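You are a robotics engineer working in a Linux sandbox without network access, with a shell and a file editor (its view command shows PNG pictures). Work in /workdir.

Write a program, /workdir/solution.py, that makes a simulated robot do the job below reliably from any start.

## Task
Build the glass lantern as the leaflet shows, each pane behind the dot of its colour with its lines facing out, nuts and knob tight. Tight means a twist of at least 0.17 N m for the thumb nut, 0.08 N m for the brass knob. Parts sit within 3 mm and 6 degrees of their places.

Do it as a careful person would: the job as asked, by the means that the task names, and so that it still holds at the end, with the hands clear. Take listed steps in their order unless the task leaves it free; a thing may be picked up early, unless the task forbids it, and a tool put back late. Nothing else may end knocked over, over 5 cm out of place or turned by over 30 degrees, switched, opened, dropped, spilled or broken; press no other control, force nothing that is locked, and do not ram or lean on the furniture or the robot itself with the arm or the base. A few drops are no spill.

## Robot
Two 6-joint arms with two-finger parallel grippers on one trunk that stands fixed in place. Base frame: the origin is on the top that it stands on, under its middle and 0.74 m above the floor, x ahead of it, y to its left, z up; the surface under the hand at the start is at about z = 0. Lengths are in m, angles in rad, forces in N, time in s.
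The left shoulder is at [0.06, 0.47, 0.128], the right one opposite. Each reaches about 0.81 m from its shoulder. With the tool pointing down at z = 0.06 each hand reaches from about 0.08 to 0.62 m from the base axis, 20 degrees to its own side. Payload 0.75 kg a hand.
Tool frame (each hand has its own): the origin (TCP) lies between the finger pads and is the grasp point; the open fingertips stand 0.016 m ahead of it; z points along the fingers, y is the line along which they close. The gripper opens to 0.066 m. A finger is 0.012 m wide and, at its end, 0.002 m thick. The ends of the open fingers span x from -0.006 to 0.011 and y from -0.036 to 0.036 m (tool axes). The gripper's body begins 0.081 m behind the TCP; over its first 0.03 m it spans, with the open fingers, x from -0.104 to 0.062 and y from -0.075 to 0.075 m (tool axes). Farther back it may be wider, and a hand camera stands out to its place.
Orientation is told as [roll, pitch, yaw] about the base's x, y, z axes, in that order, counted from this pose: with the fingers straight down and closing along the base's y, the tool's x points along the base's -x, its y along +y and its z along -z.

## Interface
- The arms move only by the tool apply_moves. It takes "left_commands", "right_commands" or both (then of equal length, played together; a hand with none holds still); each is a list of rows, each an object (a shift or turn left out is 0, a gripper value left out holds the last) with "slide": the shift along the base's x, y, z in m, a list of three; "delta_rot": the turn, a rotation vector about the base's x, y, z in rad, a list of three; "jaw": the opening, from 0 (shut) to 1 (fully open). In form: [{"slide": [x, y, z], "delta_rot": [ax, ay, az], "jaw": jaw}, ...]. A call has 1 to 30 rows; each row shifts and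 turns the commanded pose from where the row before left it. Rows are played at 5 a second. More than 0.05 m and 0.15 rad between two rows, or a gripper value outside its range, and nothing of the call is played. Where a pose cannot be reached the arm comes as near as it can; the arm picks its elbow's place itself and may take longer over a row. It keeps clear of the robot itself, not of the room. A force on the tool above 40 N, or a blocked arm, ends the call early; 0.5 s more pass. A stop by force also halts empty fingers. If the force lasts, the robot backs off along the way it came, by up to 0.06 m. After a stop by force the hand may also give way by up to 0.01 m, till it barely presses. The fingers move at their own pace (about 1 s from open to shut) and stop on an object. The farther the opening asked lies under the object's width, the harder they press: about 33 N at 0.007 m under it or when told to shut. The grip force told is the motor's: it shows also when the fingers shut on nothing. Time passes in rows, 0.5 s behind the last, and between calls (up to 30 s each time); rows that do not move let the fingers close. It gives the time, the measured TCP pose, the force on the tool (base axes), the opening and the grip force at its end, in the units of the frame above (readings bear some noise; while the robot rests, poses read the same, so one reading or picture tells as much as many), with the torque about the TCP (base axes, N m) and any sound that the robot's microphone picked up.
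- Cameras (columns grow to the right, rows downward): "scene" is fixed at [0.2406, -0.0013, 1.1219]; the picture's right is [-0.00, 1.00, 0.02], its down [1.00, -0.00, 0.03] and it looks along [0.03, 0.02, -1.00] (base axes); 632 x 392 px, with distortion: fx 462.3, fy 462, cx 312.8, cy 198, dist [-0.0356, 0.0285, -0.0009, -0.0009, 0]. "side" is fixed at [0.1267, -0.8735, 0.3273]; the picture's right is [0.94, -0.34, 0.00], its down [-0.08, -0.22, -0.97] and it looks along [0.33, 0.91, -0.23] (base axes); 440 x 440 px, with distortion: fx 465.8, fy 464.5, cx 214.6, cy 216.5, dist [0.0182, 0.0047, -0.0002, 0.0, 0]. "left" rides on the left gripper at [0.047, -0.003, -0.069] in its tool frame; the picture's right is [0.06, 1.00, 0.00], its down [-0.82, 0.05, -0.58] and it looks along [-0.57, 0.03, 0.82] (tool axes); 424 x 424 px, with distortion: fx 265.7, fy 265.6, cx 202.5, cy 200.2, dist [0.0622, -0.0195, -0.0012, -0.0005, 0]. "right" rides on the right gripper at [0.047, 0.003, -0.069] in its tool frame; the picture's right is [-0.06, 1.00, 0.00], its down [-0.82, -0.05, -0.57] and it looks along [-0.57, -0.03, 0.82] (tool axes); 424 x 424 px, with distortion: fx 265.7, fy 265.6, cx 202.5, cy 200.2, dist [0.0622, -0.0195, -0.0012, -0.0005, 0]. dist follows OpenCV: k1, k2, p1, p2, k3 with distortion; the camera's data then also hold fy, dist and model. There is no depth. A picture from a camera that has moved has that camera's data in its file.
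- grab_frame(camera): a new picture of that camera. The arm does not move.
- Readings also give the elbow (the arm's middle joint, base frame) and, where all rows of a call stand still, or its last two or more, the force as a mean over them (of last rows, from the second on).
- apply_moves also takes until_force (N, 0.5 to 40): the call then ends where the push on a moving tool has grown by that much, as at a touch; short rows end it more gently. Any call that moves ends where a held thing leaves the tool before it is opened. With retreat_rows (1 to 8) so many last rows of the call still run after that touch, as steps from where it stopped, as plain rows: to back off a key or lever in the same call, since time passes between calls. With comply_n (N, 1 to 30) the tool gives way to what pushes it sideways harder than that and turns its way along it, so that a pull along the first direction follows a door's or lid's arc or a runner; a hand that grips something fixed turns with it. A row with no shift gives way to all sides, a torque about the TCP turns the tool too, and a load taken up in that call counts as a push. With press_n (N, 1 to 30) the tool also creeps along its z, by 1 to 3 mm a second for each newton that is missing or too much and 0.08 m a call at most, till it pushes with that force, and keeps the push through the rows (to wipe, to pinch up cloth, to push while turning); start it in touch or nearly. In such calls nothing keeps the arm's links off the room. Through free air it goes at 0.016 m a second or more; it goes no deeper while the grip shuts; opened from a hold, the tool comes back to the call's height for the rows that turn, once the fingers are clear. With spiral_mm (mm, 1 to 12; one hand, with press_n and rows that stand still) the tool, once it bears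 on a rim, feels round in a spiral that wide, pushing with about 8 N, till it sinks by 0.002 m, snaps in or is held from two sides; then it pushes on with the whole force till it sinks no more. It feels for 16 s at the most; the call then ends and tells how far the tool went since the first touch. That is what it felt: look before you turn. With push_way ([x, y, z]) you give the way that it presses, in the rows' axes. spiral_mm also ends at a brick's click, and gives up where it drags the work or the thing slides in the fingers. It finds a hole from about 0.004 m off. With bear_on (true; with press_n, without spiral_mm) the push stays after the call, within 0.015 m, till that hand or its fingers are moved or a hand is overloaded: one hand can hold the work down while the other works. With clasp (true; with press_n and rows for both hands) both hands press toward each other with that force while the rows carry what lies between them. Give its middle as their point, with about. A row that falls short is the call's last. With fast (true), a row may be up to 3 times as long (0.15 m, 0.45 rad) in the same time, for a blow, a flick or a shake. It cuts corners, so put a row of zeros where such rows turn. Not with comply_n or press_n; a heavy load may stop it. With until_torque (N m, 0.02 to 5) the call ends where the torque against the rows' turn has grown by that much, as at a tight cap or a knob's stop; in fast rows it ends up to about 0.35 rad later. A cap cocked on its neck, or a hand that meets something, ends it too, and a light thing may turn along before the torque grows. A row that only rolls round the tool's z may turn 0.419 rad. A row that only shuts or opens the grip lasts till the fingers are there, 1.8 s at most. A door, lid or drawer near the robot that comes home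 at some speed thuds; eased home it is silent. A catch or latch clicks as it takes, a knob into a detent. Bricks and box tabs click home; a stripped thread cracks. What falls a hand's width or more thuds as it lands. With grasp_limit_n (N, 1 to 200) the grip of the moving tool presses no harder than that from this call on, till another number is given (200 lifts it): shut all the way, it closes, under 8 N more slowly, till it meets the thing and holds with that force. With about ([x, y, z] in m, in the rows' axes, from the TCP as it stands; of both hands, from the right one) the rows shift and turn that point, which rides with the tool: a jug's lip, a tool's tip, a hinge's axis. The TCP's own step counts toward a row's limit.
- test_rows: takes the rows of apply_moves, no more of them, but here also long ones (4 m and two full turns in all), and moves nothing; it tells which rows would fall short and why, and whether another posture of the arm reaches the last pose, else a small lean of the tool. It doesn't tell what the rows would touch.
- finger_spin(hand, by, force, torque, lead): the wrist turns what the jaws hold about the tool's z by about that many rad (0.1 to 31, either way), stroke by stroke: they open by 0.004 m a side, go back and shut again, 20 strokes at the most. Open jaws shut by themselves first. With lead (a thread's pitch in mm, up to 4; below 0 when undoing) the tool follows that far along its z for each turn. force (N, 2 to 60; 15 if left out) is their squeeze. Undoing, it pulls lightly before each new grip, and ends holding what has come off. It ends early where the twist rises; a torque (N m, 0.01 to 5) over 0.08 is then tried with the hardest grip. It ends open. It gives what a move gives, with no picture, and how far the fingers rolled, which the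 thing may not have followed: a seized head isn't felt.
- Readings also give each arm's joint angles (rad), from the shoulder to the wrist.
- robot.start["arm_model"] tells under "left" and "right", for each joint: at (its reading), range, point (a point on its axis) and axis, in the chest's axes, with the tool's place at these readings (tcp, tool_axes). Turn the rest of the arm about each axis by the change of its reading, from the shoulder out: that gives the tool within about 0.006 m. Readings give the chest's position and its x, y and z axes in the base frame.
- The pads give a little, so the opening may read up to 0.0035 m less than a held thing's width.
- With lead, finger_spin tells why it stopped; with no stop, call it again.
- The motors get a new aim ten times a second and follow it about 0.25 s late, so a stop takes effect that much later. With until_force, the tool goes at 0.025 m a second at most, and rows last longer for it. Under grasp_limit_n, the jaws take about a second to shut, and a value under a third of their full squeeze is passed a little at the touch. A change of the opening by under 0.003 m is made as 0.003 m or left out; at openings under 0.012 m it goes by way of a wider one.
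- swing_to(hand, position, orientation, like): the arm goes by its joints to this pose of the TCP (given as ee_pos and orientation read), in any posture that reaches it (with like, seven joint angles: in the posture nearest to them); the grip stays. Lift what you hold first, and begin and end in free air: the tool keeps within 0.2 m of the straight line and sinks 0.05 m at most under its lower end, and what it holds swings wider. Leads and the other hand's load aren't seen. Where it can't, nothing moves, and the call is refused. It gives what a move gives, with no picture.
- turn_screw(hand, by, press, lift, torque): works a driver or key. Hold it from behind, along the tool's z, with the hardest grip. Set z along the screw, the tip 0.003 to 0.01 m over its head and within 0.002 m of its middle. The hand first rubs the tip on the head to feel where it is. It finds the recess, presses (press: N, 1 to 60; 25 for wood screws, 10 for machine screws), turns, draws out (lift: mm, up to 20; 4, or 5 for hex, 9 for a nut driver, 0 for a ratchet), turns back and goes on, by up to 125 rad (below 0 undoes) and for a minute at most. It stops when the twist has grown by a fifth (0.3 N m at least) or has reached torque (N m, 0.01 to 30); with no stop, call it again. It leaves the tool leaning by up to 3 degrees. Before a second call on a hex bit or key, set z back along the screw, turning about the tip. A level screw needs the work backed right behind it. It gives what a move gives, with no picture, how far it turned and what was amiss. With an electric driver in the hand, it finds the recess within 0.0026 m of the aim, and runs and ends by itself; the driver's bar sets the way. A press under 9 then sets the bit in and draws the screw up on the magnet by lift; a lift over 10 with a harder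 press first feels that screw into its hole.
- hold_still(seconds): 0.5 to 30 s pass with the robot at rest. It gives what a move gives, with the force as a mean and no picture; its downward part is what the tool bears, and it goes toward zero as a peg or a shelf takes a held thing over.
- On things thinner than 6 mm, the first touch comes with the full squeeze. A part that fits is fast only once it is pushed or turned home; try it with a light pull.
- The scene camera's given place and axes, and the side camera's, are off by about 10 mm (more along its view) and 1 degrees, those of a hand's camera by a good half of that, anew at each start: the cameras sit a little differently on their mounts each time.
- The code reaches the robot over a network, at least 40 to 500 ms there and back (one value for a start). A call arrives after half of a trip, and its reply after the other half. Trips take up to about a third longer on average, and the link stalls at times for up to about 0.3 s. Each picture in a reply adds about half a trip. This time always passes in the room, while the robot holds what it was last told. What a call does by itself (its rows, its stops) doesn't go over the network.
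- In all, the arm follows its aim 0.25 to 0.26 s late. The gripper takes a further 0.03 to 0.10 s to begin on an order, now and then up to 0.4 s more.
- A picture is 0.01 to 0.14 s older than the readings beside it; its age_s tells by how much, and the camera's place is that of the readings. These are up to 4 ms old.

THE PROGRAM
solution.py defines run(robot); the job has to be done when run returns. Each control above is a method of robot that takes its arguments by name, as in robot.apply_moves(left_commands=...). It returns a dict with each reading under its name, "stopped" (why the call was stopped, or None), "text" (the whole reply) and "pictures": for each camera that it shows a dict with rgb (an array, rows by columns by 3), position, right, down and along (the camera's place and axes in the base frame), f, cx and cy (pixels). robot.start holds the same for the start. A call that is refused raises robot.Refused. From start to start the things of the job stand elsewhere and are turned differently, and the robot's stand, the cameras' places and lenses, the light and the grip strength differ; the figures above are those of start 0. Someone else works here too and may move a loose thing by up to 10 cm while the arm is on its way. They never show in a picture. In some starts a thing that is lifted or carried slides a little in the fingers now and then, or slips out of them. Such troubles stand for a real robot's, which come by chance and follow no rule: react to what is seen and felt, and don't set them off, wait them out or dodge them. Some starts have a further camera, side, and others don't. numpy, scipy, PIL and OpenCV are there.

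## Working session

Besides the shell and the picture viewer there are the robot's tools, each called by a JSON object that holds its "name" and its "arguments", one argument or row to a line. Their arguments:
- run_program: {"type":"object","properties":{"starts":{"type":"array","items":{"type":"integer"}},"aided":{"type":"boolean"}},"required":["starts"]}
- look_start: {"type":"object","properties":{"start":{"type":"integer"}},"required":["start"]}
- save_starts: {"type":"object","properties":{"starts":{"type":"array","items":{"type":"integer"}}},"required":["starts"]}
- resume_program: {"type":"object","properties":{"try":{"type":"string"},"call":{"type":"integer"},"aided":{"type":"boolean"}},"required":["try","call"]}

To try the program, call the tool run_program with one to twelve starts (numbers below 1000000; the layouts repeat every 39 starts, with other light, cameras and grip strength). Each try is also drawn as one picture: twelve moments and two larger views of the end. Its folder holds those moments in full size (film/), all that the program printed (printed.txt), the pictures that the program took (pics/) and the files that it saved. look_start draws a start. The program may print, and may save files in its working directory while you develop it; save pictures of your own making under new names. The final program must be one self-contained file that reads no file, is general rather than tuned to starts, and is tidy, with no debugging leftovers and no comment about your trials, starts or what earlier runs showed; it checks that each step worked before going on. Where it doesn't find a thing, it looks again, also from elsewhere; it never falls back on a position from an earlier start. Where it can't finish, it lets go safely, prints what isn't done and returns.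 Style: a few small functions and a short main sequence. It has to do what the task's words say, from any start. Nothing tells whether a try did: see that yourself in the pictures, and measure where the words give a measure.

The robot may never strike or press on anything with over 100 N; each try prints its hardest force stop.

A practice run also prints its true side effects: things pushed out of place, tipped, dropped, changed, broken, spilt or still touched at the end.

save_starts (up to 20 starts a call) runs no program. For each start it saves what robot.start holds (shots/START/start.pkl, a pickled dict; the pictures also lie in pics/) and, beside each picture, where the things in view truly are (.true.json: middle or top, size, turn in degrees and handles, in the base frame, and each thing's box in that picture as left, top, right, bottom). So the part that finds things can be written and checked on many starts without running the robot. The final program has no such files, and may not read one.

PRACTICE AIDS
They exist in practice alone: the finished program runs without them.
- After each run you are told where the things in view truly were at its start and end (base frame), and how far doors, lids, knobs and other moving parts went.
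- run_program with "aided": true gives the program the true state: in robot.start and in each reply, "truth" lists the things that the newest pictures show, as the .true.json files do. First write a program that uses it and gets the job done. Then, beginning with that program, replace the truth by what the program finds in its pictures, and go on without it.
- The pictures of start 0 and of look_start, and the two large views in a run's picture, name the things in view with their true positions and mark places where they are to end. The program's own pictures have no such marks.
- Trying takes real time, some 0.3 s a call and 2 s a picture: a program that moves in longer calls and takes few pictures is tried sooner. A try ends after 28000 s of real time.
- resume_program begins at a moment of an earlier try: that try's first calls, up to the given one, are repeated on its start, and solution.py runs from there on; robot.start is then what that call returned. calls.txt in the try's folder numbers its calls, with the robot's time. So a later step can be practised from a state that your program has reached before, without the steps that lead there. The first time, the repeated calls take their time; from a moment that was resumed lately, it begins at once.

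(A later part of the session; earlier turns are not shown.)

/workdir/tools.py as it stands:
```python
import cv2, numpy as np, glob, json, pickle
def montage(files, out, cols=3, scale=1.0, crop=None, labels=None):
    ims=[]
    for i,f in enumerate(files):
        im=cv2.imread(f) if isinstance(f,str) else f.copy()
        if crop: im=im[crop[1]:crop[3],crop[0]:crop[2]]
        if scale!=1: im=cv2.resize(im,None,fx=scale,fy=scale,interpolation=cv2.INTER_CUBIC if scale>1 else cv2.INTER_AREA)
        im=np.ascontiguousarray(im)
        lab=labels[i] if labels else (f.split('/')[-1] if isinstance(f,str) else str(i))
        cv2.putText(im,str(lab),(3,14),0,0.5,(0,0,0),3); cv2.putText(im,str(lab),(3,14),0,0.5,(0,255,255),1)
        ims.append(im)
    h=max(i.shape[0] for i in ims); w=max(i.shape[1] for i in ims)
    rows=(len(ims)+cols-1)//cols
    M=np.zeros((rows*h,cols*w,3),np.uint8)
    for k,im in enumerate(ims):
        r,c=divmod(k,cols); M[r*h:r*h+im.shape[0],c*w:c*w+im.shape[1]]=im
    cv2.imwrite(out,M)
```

```bash
cd /workdir; ls -R runs/003_start0; head -c 3500 runs/003_start0/printed.txt; cat runs/003_start0/calls.txt | cut -c1-200 | head -20
```

```text
runs/003_start0:
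calls.txt
film
film.png
log.pkl
pics
printed.txt
solution.py

runs/003_start0/film:
00_0s.png
01_5s.png
02_11s.png
03_16s.png
04_21s.png
05_28s.png
06_35s.png
07_41s.png
08_41s.png
09_47s.png
10_52s.png
11_55s.png

runs/003_start0/pics:
000_left.json
000_left.png
000_right.json
000_right.png
000_scene.json
000_scene.png
000_side.json
000_side.png
002_left.json
002_left.png
004_left.json
004_left.png
007_left.json
007_left.png
010_left.json
010_left.png
013_left.json
013_left.png
016_left.json
016_left.png
019_left.json
019_left.png
024_left.json
024_left.png
026_left.json
026_left.png
029_left.json
029_left.png
031_left.json
031_left.png
035_left.json
035_left.png
037_left.json
037_left.png
040_scene.json
040_scene.png
042_right.json
042_right.png
046_right.json
046_right.png
050_right.json
050_right.png
051_side.json
051_side.png
left cmd [0.4  0.02 0.22] [0, -0.35, 0] got [0.3965, 0.021, 0.2234] [-0.005, -0.34, -0.005] [-14.0, 21.1, -10.7] None 1.3 [] 0.9128572940826416
time: 1.3
left_ee_pos: [0.3965, 0.021, 0.2234]
left_orientation: [-0.005, -0.34, -0.005]
left_ft_force: [-14.0, 21.1, -10.7]
left_wrist_torque: [0.16, 0.23, 0.09]
left_gripper_width: 0.0659
left_finger_force: 0.1
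left_joint angles: [1.028, 0.686, 0.0, 0.583, -0.288, 1.681, 0.962]
left_elbow: [0.1819, 0.268, 0.322]
right_ee_pos: [0.383, -0.3211, 0.257]
right_orientation: [-0.004, 0.011, 0.002]
right_ft_force: [-1.6, -0.7, 0.4]
right_wrist_torque: [-0.09, 0.08, 0.0]
right_gripper_width: 0.0659
right_finger_force: 0.0
right_joint angles: [0.431, -0.002, 0.0, 1.477, 0.002, 1.677, 0.429]
right_elbow: [0.114, -0.445, 0.4279]
left joints allow a turn about the tool's z of: [4.014, -2.094]
chest position: [0.0001, 0.0001, 0.128]
chest axes: [[1.0, 0.0, 0.0], [0.0, 1.0, 0.0], [0.0, 0.0, 1.0]]
taken ['stopped', 'text', 'taken', 'pictures']
left cmd [0.5  0.13 0.17] [0, -0.45, 0] got [0.4976, 0.1291, 0.1562] [0.01, -0.419, -0.007] [17.2, -16.1, 2.8] None 3.6 [] 1.1216847896575928
left cmd [0.47 0.13 0.11] [0, -0.45, 0] got [0.4688, 0.1336, 0.1] [0.014, -0.42, -0.008] [14.2, -13.6, -1.2] None 5.3 [] 0.8872652053833008
left cmd [0.46 0.13 0.2 ] [0, -0.45, 0] got [0.4627, 0.1333, 0.1844] [0.019, -0.422, -0.012] [-0.3, 0.6, -6.8] None 7.4 [] 1.1335763931274414
left cmd [0.5  0.02 0.17] [0, -0.45, 0] got [0.4983, 0.03, 0.1756] [-0.017, -0.448, 0.003] [-7.5, 10.3, -1.3] None 9.1 [] 1.1122443675994873
left cmd [0.47 0.02 0.11] [0, -0.45, 0] got [0.4671, 0.0327, 0.0873] [0.031, -0.417, -0.017] [18.0, -23.3, 1.0] None 11.1 [] 1.0445764064788818
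left cmd [0.46 0.02 0.2 ] [0, -0.45, 0] got [0.459, 0.0288, 0.1945] [0.007, -0.44, -0.005] [-10.0, 16.1, -8.0] None 13.3 [] 0.9890604019165039
left cmd [ 0.5  -0.09  0.17] [0, -0.45, 0] got [0.4625, 0.0173, 0.2003] [-0.011, -0.449, 0.0] [-6.5, 8.2, -1.9] None 14.4 [] 0.6530203819274902
left cmd [ 0.47 -0.09  0.11] [0, -0.45, 0] got [0.4314, 0.0178, 0.116] [0.032, -0.419, -0.019] [15.7, -25.0, 1.6] None 16.3 [] 0.844271183013916
left cmd [ 0.46 -0.09  0.2 ] [0, -0.45, 0] got [0.4209, 0.0182, 0.2296] [-0.01, -0.45, 0.002] [-13.7, 23.1, -10.4] None 18.4 [] 0.9799368381500244
left cmd [0.3  0.29 0.25] [0, 0, 0] got [0.2641, 0.3937, 0.2859] [-0.017, -0.003, -0.002] [8.8, -5.3, 7.3] None 21.4 [] 1.9500813484191895
left cmd [0.32 0.29 0.16] [0, 0.3, 0] got [0.2796, 0.3953, 0.2008] [-0.017, 0.283, 0.0] [0.7, -1.9, 5.4] None 22.9 [] 1.3817784786224365
left cmd [0.25 0.29 0.16] [0, 0.3, 0] got [0.2158, 0.3972, 0.194] [-0.012, 0.301, 0.002] [10.4, -3.1, 2.8] None 24.7 [] 0.9290640354156494
left cmd [0.52 0.36 0.2 ] [0, 0.3, 0] got [0.4815, 0.466, 0.2333] [-0.021, 0.302, -0.002] [-19.8, 0.5, -9.7] None 27.7 [] 1.5756840705871582
left cmd [0.52 0.36 0.1 ] [0, 0.3, 0] got [0.4822, 0.4678, 0.1339] [-0.021, 0.306, 0.0] [9.2, -0.7, 4.9] None 29.7 [] 1.0326149463653564
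left cmd [0.52 0.36 0.2 ] [0, 0.3, 0] got [0.4818, 0.4684, 0.2272] [-0.019, 0.314, -0.002] [-13.9, 0.6, -8.4] None 31.7 [] 1.0846214294433594
left cmd [ 0.22 -0.02  0.22] [0, 0.4, 0] got [0.1814, 0.0911, 0.2536] [-0.003, 0.389, 0.009] [-6.0, 14.1, -7.1] None 35.2 [] 2.1551175117492676
left cmd [0.12 0.02 0.18] [0, 0.0, 0] got [0.0815, 0.1238, 0.2076] [0.01, 0.0, 0.0] [0.7, -14.9, 5.0] None 37.4 [] 1.071770429611206
left cmd [0.3 0.4 0.3] [0, 0.0, 0] got [0.2616, 0.5035, 0.3352] [-0.021, -0.003, -0.001] [-6.7, -2.5, -11.0] None 1 1.3 s apply_moves
2 1.7 s grab_frame
3 3.6 s apply_moves
4 3.9 s grab_frame
5 5.3 s apply_moves
6 5.7 s grab_frame
7 7.4 s apply_moves
8 9.1 s apply_moves
9 9.4 s grab_frame
10 11.1 s apply_moves
11 11.5 s grab_frame
12 13.3 s apply_moves
13 14.4 s apply_moves
14 14.8 s grab_frame
15 16.3 s apply_moves
16 16.7 s grab_frame
17 18.4 s apply_moves
18 21.4 s apply_moves
19 22.9 s apply_moves
20 23.2 s grab_frame
```

View /workdir/runs/003_start0/film.png

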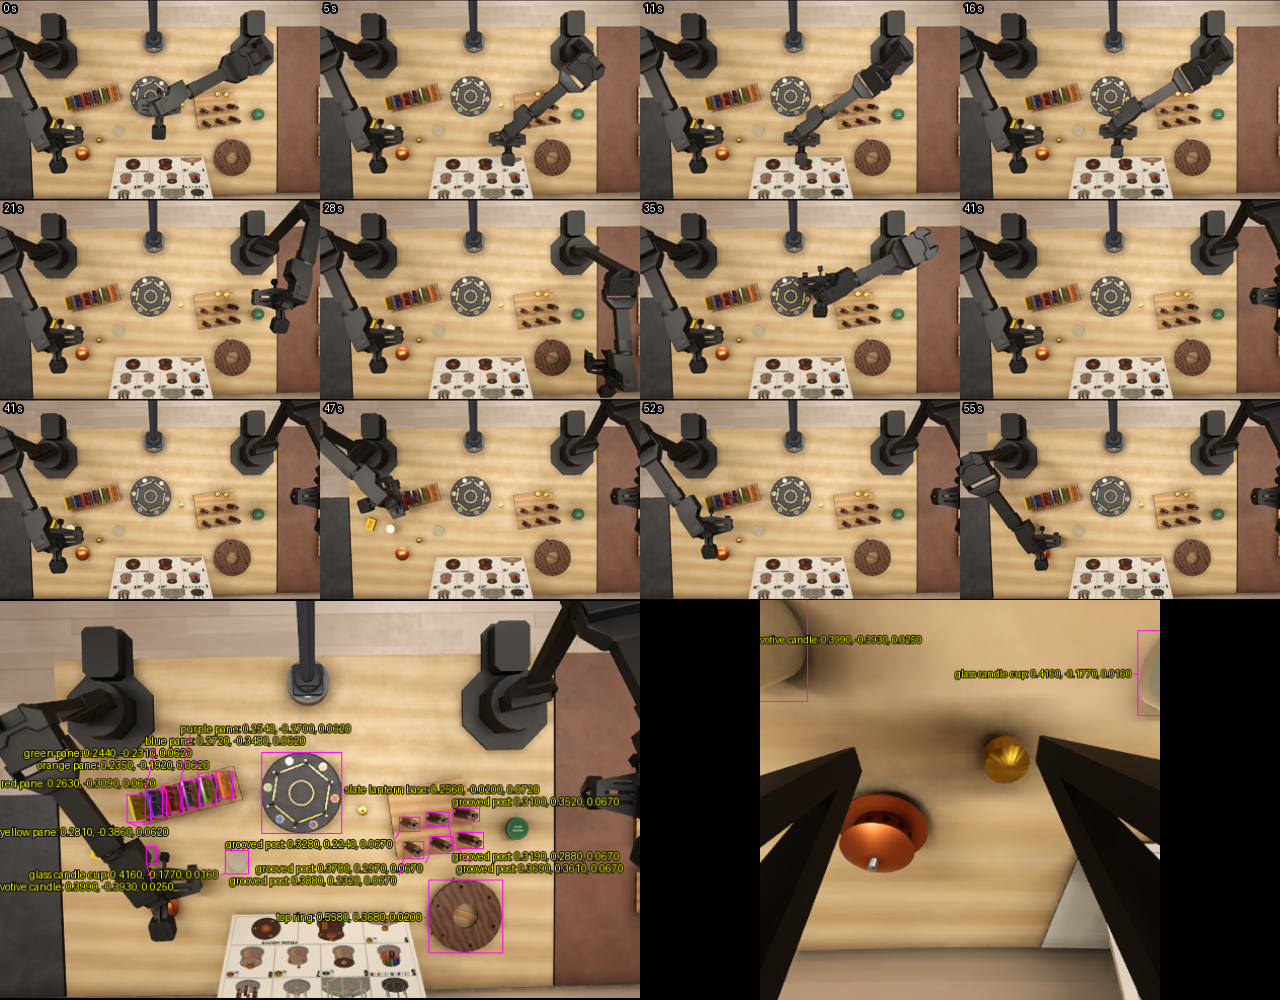

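```bash
cd /workdir; python3 -c "
from tools import *
P='runs/003_start0/pics/'
ims=[cv2.rotate(cv2.imread(P+f'{n:03d}_left.png'),cv2.ROTATE_180) for n in (2,4,7,10,13,16)]
montage(ims,'tmp/m1.png',3,1.5)
montage([P+f for f in ('019_left.png','024_left.png','035_left.png','042_right.png','046_right.png','050_right.png')],'tmp/m2.png',3,1.4)
"
```

```text
(no output)
```

View /workdir/tmp/m1.png

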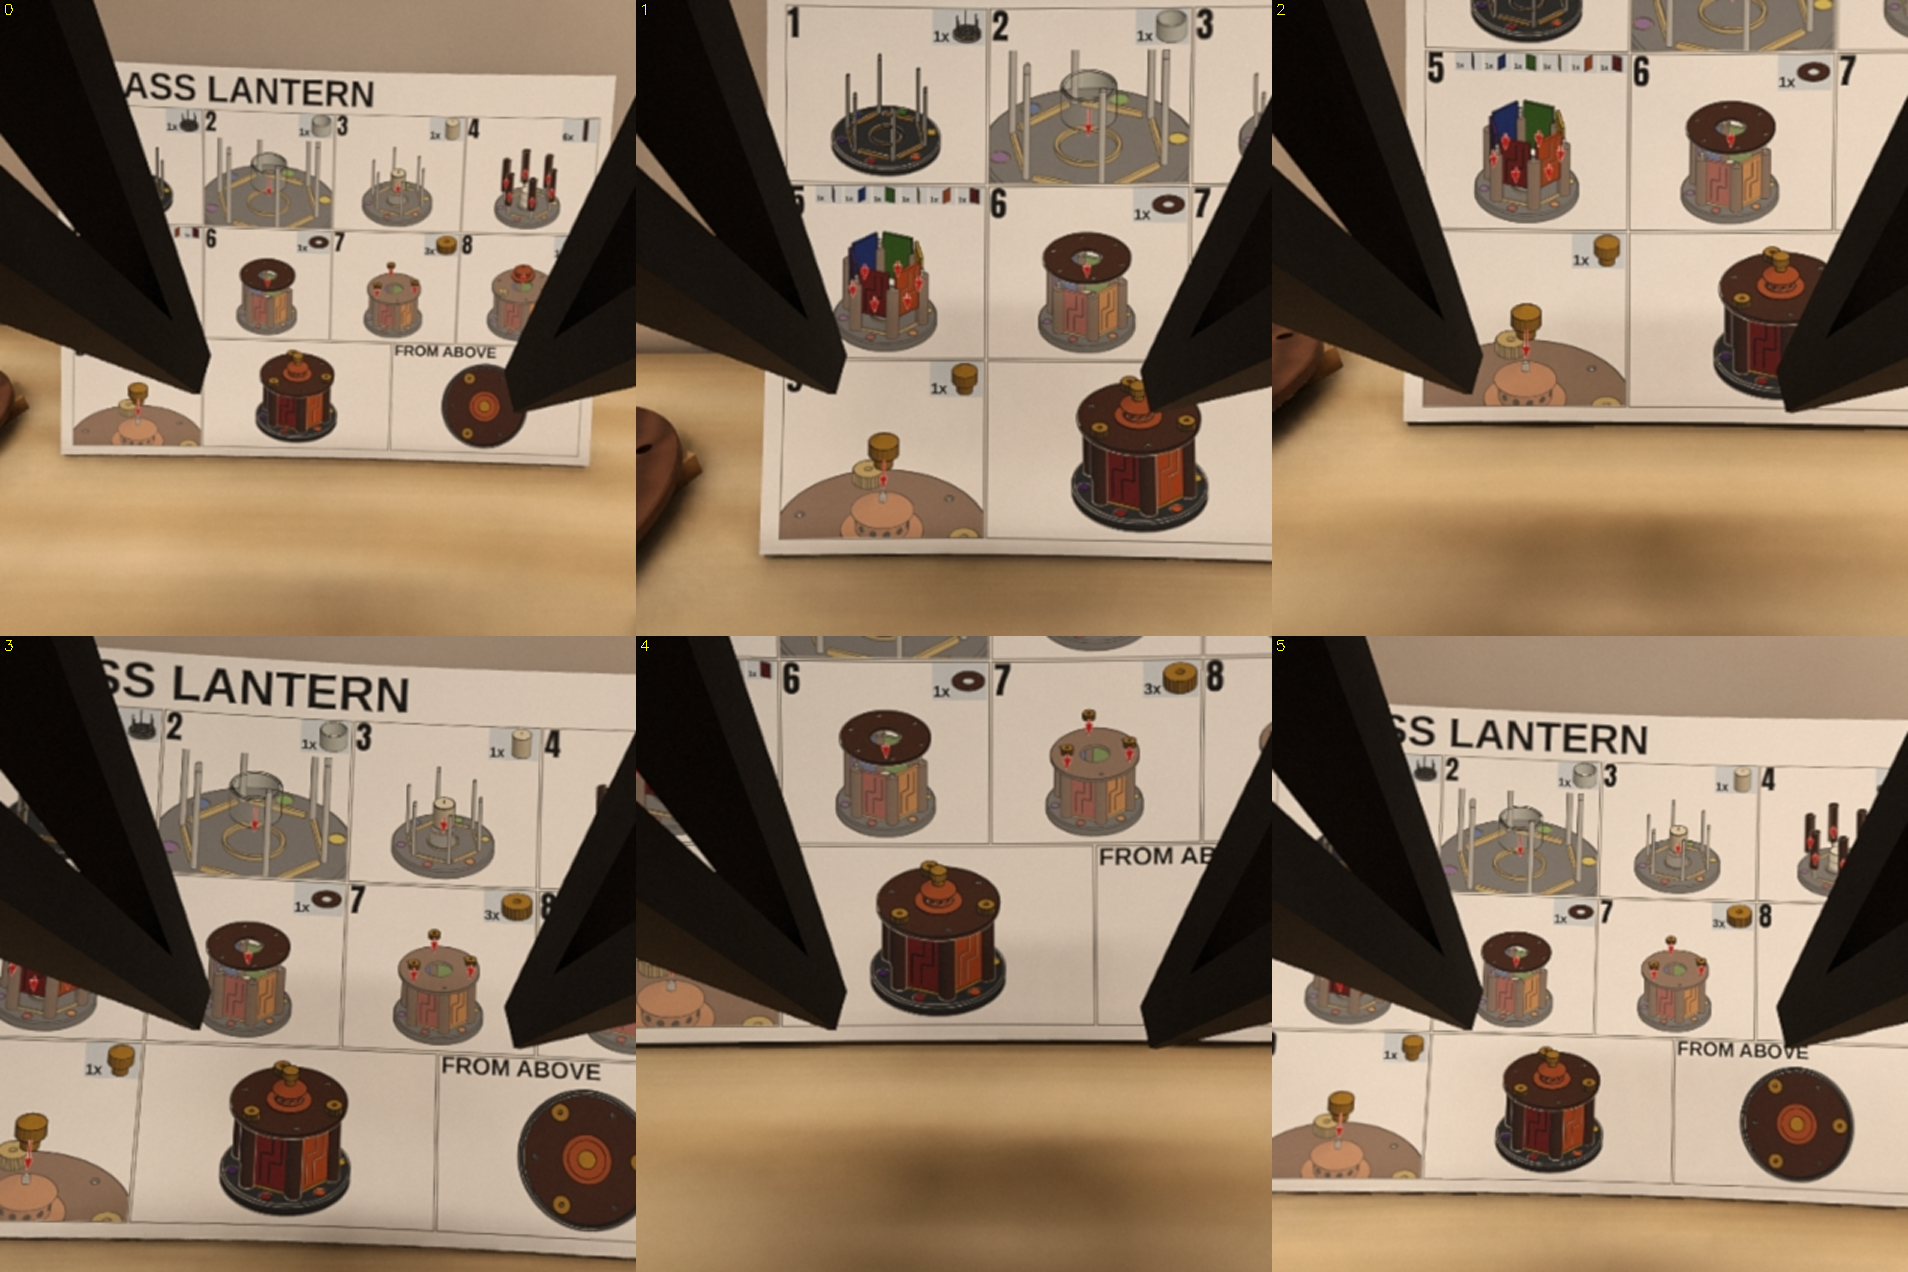

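View /workdir/tmp/m2.png

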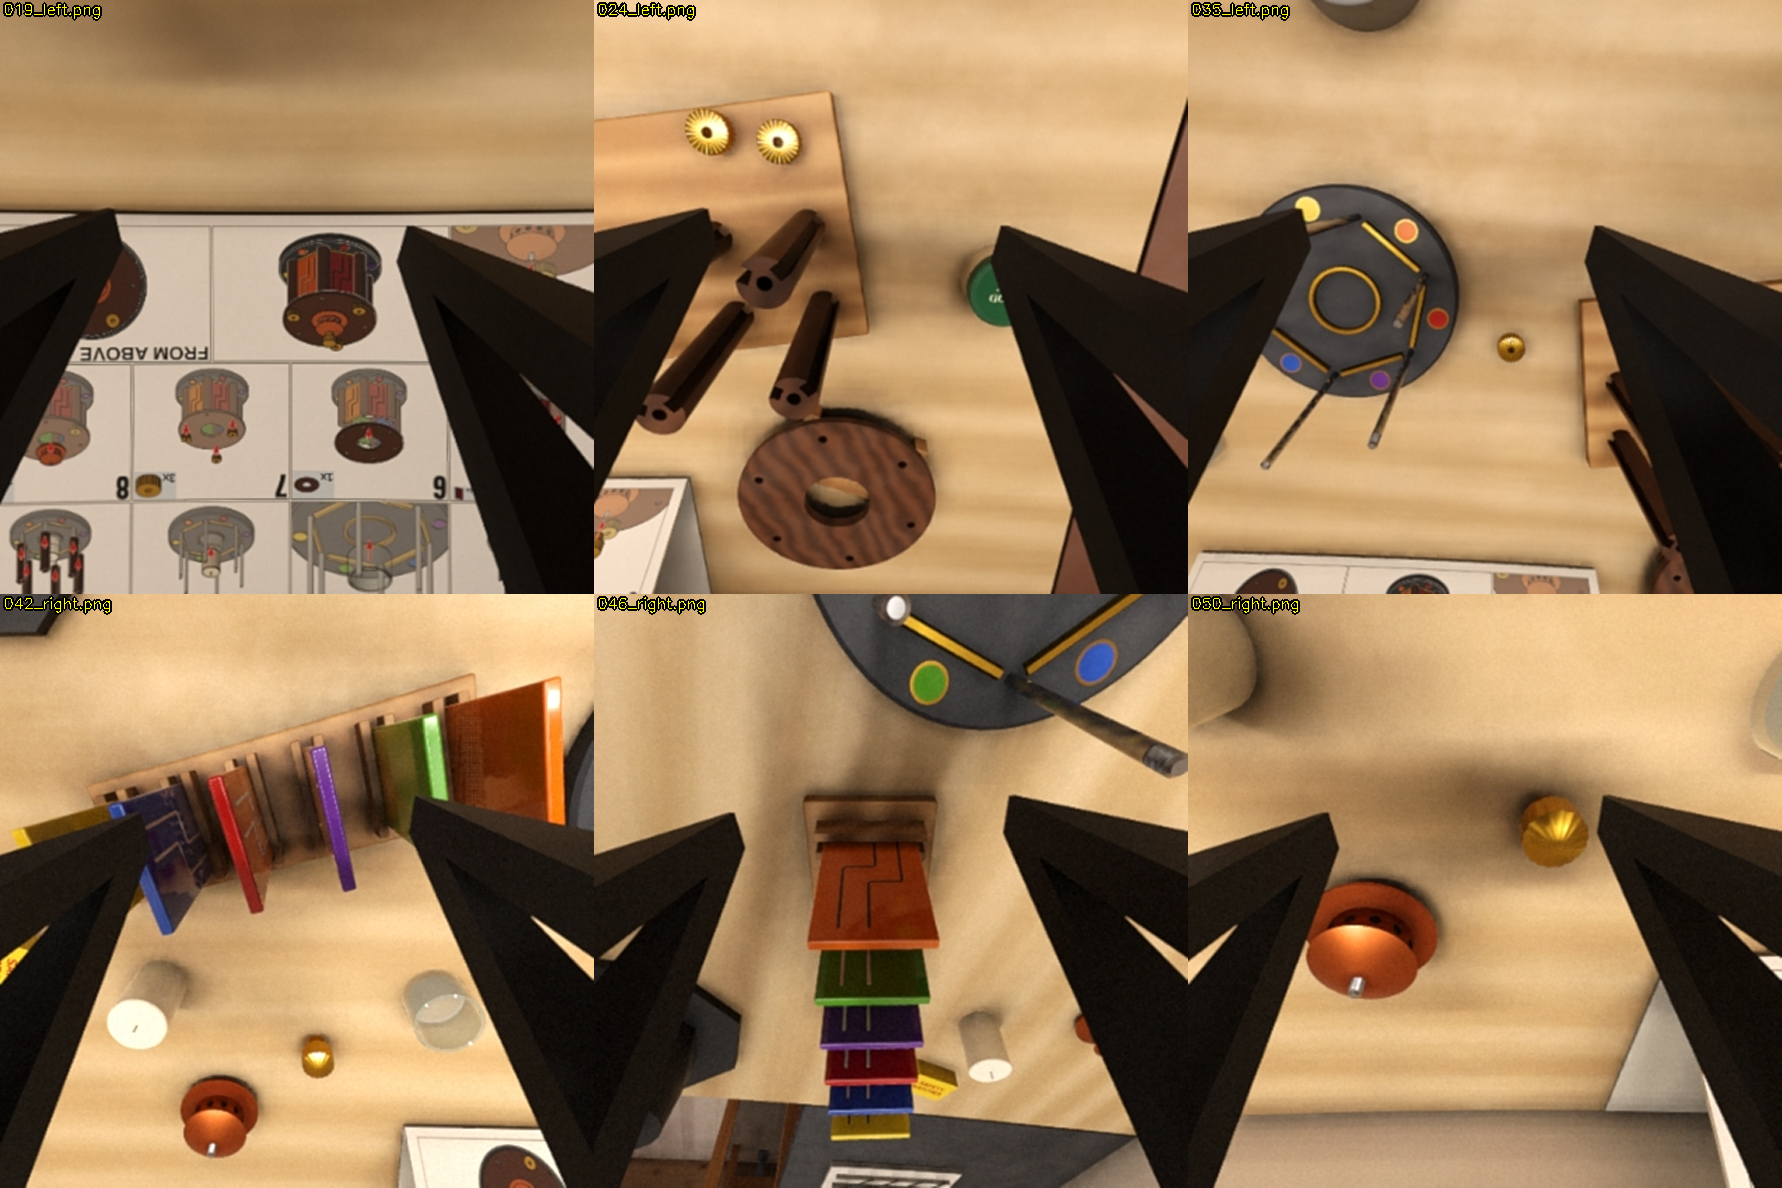

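```bash
cd /workdir; mkdir -p dev; cat > dev/lib0.py <<'EOF'
import numpy as np, pickle, time, cv2
from scipy.spatial.transform import Rotation as Rot
np.set_printoptions(precision=4,suppress=True,linewidth=170)
R0=np.diag([-1.,1,-1])
def rot(rpy): return Rot.from_euler('xyz',rpy).as_matrix()@R0
def rv(v): return cv2.Rodrigues(np.asarray(v,float))[0]
def vr(R): return Rot.from_matrix(R).as_rotvec()
def pose(p,R):
    T=np.eye(4);T[:3,:3]=R;T[:3,3]=p;return T
J6=[0,1,3,4,5,6]
class Kin:
    def __init__(s,m,chest=(0,0,0.128)):
        s.at=np.array(m['at'])[J6];s.pt=np.array(m['point'])[J6]+chest;s.ax=np.array(m['axis'])[J6]
        s.ax/=np.linalg.norm(s.ax,axis=1)[:,None]
        s.rng=np.array(m['range'])[J6]
        s.T=pose(np.array(m['tcp'])+chest,Rot.from_matrix(np.array(m['tool_axes']).T).as_matrix())
    def fk(s,q,jac=False):
        T=np.eye(4);A=[];P=[]
        for a,p,d in zip(s.ax,s.pt,q-s.at):
            A.append(T[:3,:3]@a);P.append(T[:3,:3]@p+T[:3,3])
            R=rv(a*d);T=T@pose(p-R@p,R)
        T=T@s.T
        if not jac:return T
        A=np.array(A);P=np.array(P)
        return T,np.vstack([np.cross(A,T[:3,3]-P).T,A.T])
    def ik(s,G,q,n=40):
        q=np.array(q,float)
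        for _ in range(n):
            T,J=s.fk(q,True)
            e=np.r_[G[:3,3]-T[:3,3],vr(G[:3,:3]@T[:3,:3].T)]
            if np.abs(e).max()<1e-7:break
            d=np.linalg.solve(J.T@J+1e-6*np.eye(6),J.T@e)
            q+=d*min(1,0.3/np.abs(d).max())
        return q
LOG=[]
class Arm:
    def __init__(s,robot,h):
        s.robot,s.h=robot,h
        s.k=Kin(robot.start['arm_model'][h]);s.read(robot.start);s.cmd=s.T.copy();s.qc=s.q.copy()
    def read(s,r):
        s.r=r;h=s.h
        s.T=pose(r[h+'_ee_pos'],rot(r[h+'_orientation']));s.qr=np.array(r[h+'_joint angles'])[J6]
        s.q=s.k.ik(s.T,s.qr);s.w=np.r_[r[h+'_ft_force'],r[h+'_wrist_torque']]
        s.tau=s.k.fk(s.q,True)[1].T@s.w
    def go(s,G,jaw=None,step=0.04,extra=0,tag='',**kw):
        dp=G[:3,3]-s.cmd[:3,3];dv=vr(G[:3,:3]@s.cmd[:3,:3].T)
        n=int(max(1,np.ceil(np.linalg.norm(dp)/step),np.ceil(np.linalg.norm(dv)/0.13)))
        rows=[{'slide':list(dp/n),'delta_rot':list(dv/n)} for _ in range(n)]+[{} for _ in range(extra)]
        for r in rows:
            r.setdefault('slide',[0,0,0])
            if jaw is not None:r['jaw']=jaw
        while rows:
            r=s.robot.apply_moves(**{s.h+'_commands':rows[:30]},**kw);rows=rows[30:]
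        s.cmd=G.copy();s.read(r);s.qc=s.k.ik(G,s.q)
        notes=[l for l in r['text'].split('\n') if not l.startswith(('time','left_','right_','chest','left joints','right joints'))]
        if notes or r['stopped']:print('NOTE',notes,r['stopped'])
        LOG.append(dict(kind='move',h=s.h,tag=tag,cmd=G.copy(),qc=s.qc,q=s.q,qr=s.qr,T=s.T,w=s.w,tau=s.tau,t=r['time']))
        return r
    def to(s,p,rpy,**kw): return s.go(pose(p,rot(rpy)),**kw)
    def snap(s,tag='',cam=None):
        r=s.robot.grab_frame(camera=cam or s.h)
        LOG.append(dict(kind='pic',h=s.h,tag=tag,pic=r['pictures'][cam or s.h],q=s.q,T=s.T,tau=s.tau,qc=s.qc,width=s.r[s.h+'_gripper_width'],truth=r.get('truth')))
        return r
def save(robot):
    pickle.dump(dict(log=LOG,start={k:v for k,v in robot.start.items()}),open('log.pkl','wb'))
EOF
cat > dev/e1.py <<'EOF'
def run(robot):
    L=Arm(robot,'left');R=Arm(robot,'right')
    L.to([0.25,0.08,0.22],[0,0,-1.0])
    q0=L.qc.copy()
    for j in range(6):
        for d in [.02,.04,.043,.046,.04,.03,.02,.01,0,-.01,-.02,-.023,-.026,0]:
            q=q0.copy();q[j]+=d
            L.go(L.k.fk(q),tag=f'j{j}')
    for i in range(3):
        L.read(robot.hold_still(seconds=2));print(L.q-L.qc)
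    save(robot)
EOF
cat dev/lib0.py dev/e1.py > solution.py
```

```text
(no output)
```

{"name": "run_program", "arguments": {
  "starts": [0,1,2,3]
}}

```text
start 0: the program ran to its end; ended at 102 s after 88 calls; force stops 0; side effects: none; picture: runs/004_start0/film.png
truly, at the start (base frame, m): slate lantern base middle [0.256, -0.02, 0.072], turned 170.0 degrees; grooved post middle [0.31, 0.352, 0.067], turned 8.0 degrees; grooved post middle [0.319, 0.288, 0.067], turned 8.0 degrees; grooved post middle [0.328, 0.224, 0.067], turned 8.0 degrees; grooved post middle [0.369, 0.361, 0.067], turned 8.0 degrees; grooved post middle [0.378, 0.297, 0.067], turned 8.0 degrees; grooved post middle [0.388, 0.232, 0.067], turned 8.0 degrees; red pane middle [0.263, -0.309, 0.062], turned -167.0 degrees; orange pane middle [0.235, -0.192, 0.062], turned -167.0 degrees; yellow pane middle [0.281, -0.386, 0.062], turned -167.0 degrees; green pane middle [0.244, -0.231, 0.062], turned -167.0 degrees; blue pane middle [0.272, -0.348, 0.062], turned -167.0 degrees; purple pane middle [0.254, -0.27, 0.062], turned -167.0 degrees; glass candle cup middle [0.416, -0.177, 0.016], turned -16.0 degrees; votive candle middle [0.399, -0.393, 0.025], turned 49.0 degrees; top ring middle [0.558, 0.368, 0.02], turned -112.0 degrees
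truly, at the end (base frame, m): slate lantern base middle [0.256, -0.02, 0.072], turned 170.0 degrees; grooved post middle [0.31, 0.352, 0.067], turned 8.0 degrees; grooved post middle [0.319, 0.288, 0.067], turned 8.0 degrees; grooved post middle [0.328, 0.224, 0.067], turned 8.0 degrees; grooved post middle [0.369, 0.361, 0.067], turned 8.0 degrees; grooved post middle [0.378, 0.297, 0.067], turned 8.0 degrees; grooved post middle [0.388, 0.232, 0.067], turned 8.0 degrees; red pane middle [0.263, -0.309, 0.062], turned -167.0 degrees; orange pane middle [0.235, -0.192, 0.062], turned -167.0 degrees; yellow pane middle [0.281, -0.386, 0.062], turned -167.0 degrees; green pane middle [0.244, -0.231, 0.062], turned -167.0 degrees; blue pane middle [0.272, -0.348, 0.062], turned -167.0 degrees; purple pane middle [0.254, -0.27, 0.062], turned -167.0 degrees; glass candle cup middle [0.416, -0.177, 0.016], turned -16.0 degrees; votive candle middle [0.399, -0.393, 0.025], turned 49.0 degrees; top ring middle [0.558, 0.368, 0.02], turned -112.0 degrees
[-0.0099  0.0044 -0.0149  0.0217  0.0152 -0.0103]
[-0.0102  0.0051 -0.0159  0.0217  0.0156 -0.0106]
[-0.01    0.0049 -0.016   0.0217  0.0158 -0.0104]

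start 1: the program ran to its end; ended at 101 s after 88 calls; force stops 0; side effects: none; picture: runs/004_start1/film.png
truly, at the start (base frame, m): slate lantern base middle [0.268, -0.009, 0.072], turned 118.0 degrees; grooved post middle [0.305, 0.353, 0.067], turned -2.0 degrees; grooved post middle [0.302, 0.288, 0.067], turned -2.0 degrees; grooved post middle [0.3, 0.223, 0.067], turned -2.0 degrees; grooved post middle [0.365, 0.35, 0.067], turned -2.0 degrees; grooved post middle [0.362, 0.285, 0.067], turned -2.0 degrees; grooved post middle [0.36, 0.22, 0.067], turned -2.0 degrees; red pane middle [0.29, -0.295, 0.062], turned -180.0 degrees; orange pane middle [0.29, -0.175, 0.062], turned -180.0 degrees; yellow pane middle [0.29, -0.375, 0.062], turned -180.0 degrees; green pane middle [0.29, -0.215, 0.062], turned -180.0 degrees; blue pane middle [0.29, -0.335, 0.062], turned -180.0 degrees; purple pane middle [0.29, -0.255, 0.062], turned -180.0 degrees; glass candle cup middle [0.457, 0.141, 0.016], turned -165.0 degrees; votive candle middle [0.398, -0.402, 0.025], turned -175.0 degrees; top ring middle [0.523, 0.384, 0.02], turned -105.0 degrees
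truly, at the end (base frame, m): slate lantern base middle [0.268, -0.009, 0.072], turned 118.0 degrees; grooved post middle [0.305, 0.353, 0.067], turned -2.0 degrees; grooved post middle [0.302, 0.288, 0.067], turned -2.0 degrees; grooved post middle [0.3, 0.223, 0.067], turned -2.0 degrees; grooved post middle [0.365, 0.35, 0.067], turned -2.0 degrees; grooved post middle [0.362, 0.285, 0.067], turned -2.0 degrees; grooved post middle [0.36, 0.22, 0.067], turned -2.0 degrees; red pane middle [0.29, -0.295, 0.062], turned -180.0 degrees; orange pane middle [0.29, -0.175, 0.062], turned -180.0 degrees; yellow pane middle [0.29, -0.375, 0.062], turned -180.0 degrees; green pane middle [0.29, -0.215, 0.062], turned -180.0 degrees; blue pane middle [0.29, -0.335, 0.062], turned -180.0 degrees; purple pane middle [0.29, -0.255, 0.062], turned -180.0 degrees; glass candle cup middle [0.457, 0.141, 0.016], turned -165.0 degrees; votive candle middle [0.398, -0.402, 0.025], turned -175.0 degrees; top ring middle [0.523, 0.384, 0.02], turned -105.0 degrees
[-0.0094  0.0003 -0.0097  0.0195  0.0124 -0.0131]
[-0.0091  0.0005 -0.0099  0.0195  0.0124 -0.0128]
[-0.0082  0.0017 -0.0117  0.0176  0.0142 -0.0119]

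start 2: the program ran to its end; ended at 93 s after 88 calls; force stops 0; side effects: none; picture: runs/004_start2/film.png
truly, at the start (base frame, m): slate lantern base middle [0.374, 0.027, 0.072], turned 104.0 degrees; grooved post middle [0.268, 0.34, 0.067], turned 9.0 degrees; grooved post middle [0.277, 0.276, 0.067], turned 9.0 degrees; grooved post middle [0.287, 0.212, 0.067], turned 9.0 degrees; grooved post middle [0.327, 0.35, 0.067], turned 9.0 degrees; grooved post middle [0.337, 0.285, 0.067], turned 9.0 degrees; grooved post middle [0.346, 0.221, 0.067], turned 9.0 degrees; red pane middle [0.302, -0.329, 0.062], turned 163.0 degrees; orange pane middle [0.338, -0.214, 0.062], turned 163.0 degrees; yellow pane middle [0.279, -0.405, 0.062], turned 163.0 degrees; green pane middle [0.326, -0.253, 0.062], turned 163.0 degrees; blue pane middle [0.291, -0.367, 0.062], turned 163.0 degrees; purple pane middle [0.314, -0.291, 0.062], turned 163.0 degrees; glass candle cup middle [0.172, -0.188, 0.016], turned 38.0 degrees; votive candle middle [0.452, -0.258, 0.025], turned -65.0 degrees; top ring middle [0.528, 0.345, 0.02], turned -108.0 degrees
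truly, at the end (base frame, m): slate lantern base middle [0.374, 0.027, 0.072], turned 104.0 degrees; grooved post middle [0.268, 0.34, 0.067], turned 9.0 degrees; grooved post middle [0.277, 0.276, 0.067], turned 9.0 degrees; grooved post middle [0.287, 0.212, 0.067], turned 9.0 degrees; grooved post middle [0.327, 0.35, 0.067], turned 9.0 degrees; grooved post middle [0.337, 0.285, 0.067], turned 9.0 degrees; grooved post middle [0.346, 0.221, 0.067], turned 9.0 degrees; red pane middle [0.302, -0.329, 0.062], turned 163.0 degrees; orange pane middle [0.338, -0.214, 0.062], turned 163.0 degrees; yellow pane middle [0.279, -0.405, 0.062], turned 163.0 degrees; green pane middle [0.326, -0.253, 0.062], turned 163.0 degrees; blue pane middle [0.291, -0.367, 0.062], turned 163.0 degrees; purple pane middle [0.314, -0.291, 0.062], turned 163.0 degrees; glass candle cup middle [0.172, -0.188, 0.016], turned 38.0 degrees; votive candle middle [0.452, -0.258, 0.025], turned -65.0 degrees; top ring middle [0.528, 0.345, 0.02], turned -108.0 degrees
[-0.0098 -0.0022  0.0001  0.022   0.0099 -0.0133]
[-0.0098 -0.0023  0.0005  0.022   0.0096 -0.0133]
[-0.0097 -0.0019 -0.      0.022   0.0097 -0.0132]

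start 3: the program ran to its end; ended at 88 s after 88 calls; force stops 0; side effects: none; picture: runs/004_start3/film.png
truly, at the start (base frame, m): slate lantern base middle [0.281, -0.025, 0.072], turned 87.0 degrees; grooved post middle [0.213, 0.29, 0.067], turned 33.0 degrees; grooved post middle [0.248, 0.236, 0.067], turned 33.0 degrees; grooved post middle [0.284, 0.181, 0.067], turned 33.0 degrees; grooved post middle [0.263, 0.323, 0.067], turned 33.0 degrees; grooved post middle [0.298, 0.269, 0.067], turned 33.0 degrees; grooved post middle [0.334, 0.214, 0.067], turned 33.0 degrees; red pane middle [0.226, -0.356, 0.062], turned -158.0 degrees; orange pane middle [0.181, -0.245, 0.062], turned -158.0 degrees; yellow pane middle [0.256, -0.431, 0.062], turned -158.0 degrees; green pane middle [0.196, -0.282, 0.062], turned -158.0 degrees; blue pane middle [0.241, -0.394, 0.062], turned -158.0 degrees; purple pane middle [0.211, -0.319, 0.062], turned -158.0 degrees; glass candle cup middle [0.452, -0.451, 0.016], turned 168.0 degrees; votive candle middle [0.391, -0.205, 0.025], turned -148.0 degrees; top ring middle [0.58, 0.27, 0.02], turned -108.0 degrees
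truly, at the end (base frame, m): slate lantern base middle [0.281, -0.025, 0.072], turned 87.0 degrees; grooved post middle [0.213, 0.29, 0.067], turned 33.0 degrees; grooved post middle [0.248, 0.236, 0.067], turned 33.0 degrees; grooved post middle [0.284, 0.181, 0.067], turned 33.0 degrees; grooved post middle [0.263, 0.323, 0.067], turned 33.0 degrees; grooved post middle [0.298, 0.269, 0.067], turned 33.0 degrees; grooved post middle [0.334, 0.214, 0.067], turned 33.0 degrees; red pane middle [0.226, -0.356, 0.062], turned -158.0 degrees; orange pane middle [0.181, -0.245, 0.062], turned -158.0 degrees; yellow pane middle [0.256, -0.431, 0.062], turned -158.0 degrees; green pane middle [0.196, -0.282, 0.062], turned -158.0 degrees; blue pane middle [0.241, -0.394, 0.062], turned -158.0 degrees; purple pane middle [0.211, -0.319, 0.062], turned -158.0 degrees; glass candle cup middle [0.452, -0.451, 0.016], turned 168.0 degrees; votive candle middle [0.391, -0.205, 0.025], turned -148.0 degrees; top ring middle [0.58, 0.27, 0.02], turned -108.0 degrees
[-0.0103  0.0031 -0.0174  0.0197  0.0193 -0.0138]
[-0.009   0.0034 -0.0183  0.0177  0.02   -0.0127]
[-0.0089  0.0038 -0.0187  0.0177  0.0202 -0.0126]
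```

```bash
ls /workdir/runs
```

```text
003_start0
004_start0
004_start1
004_start2
004_start3
```

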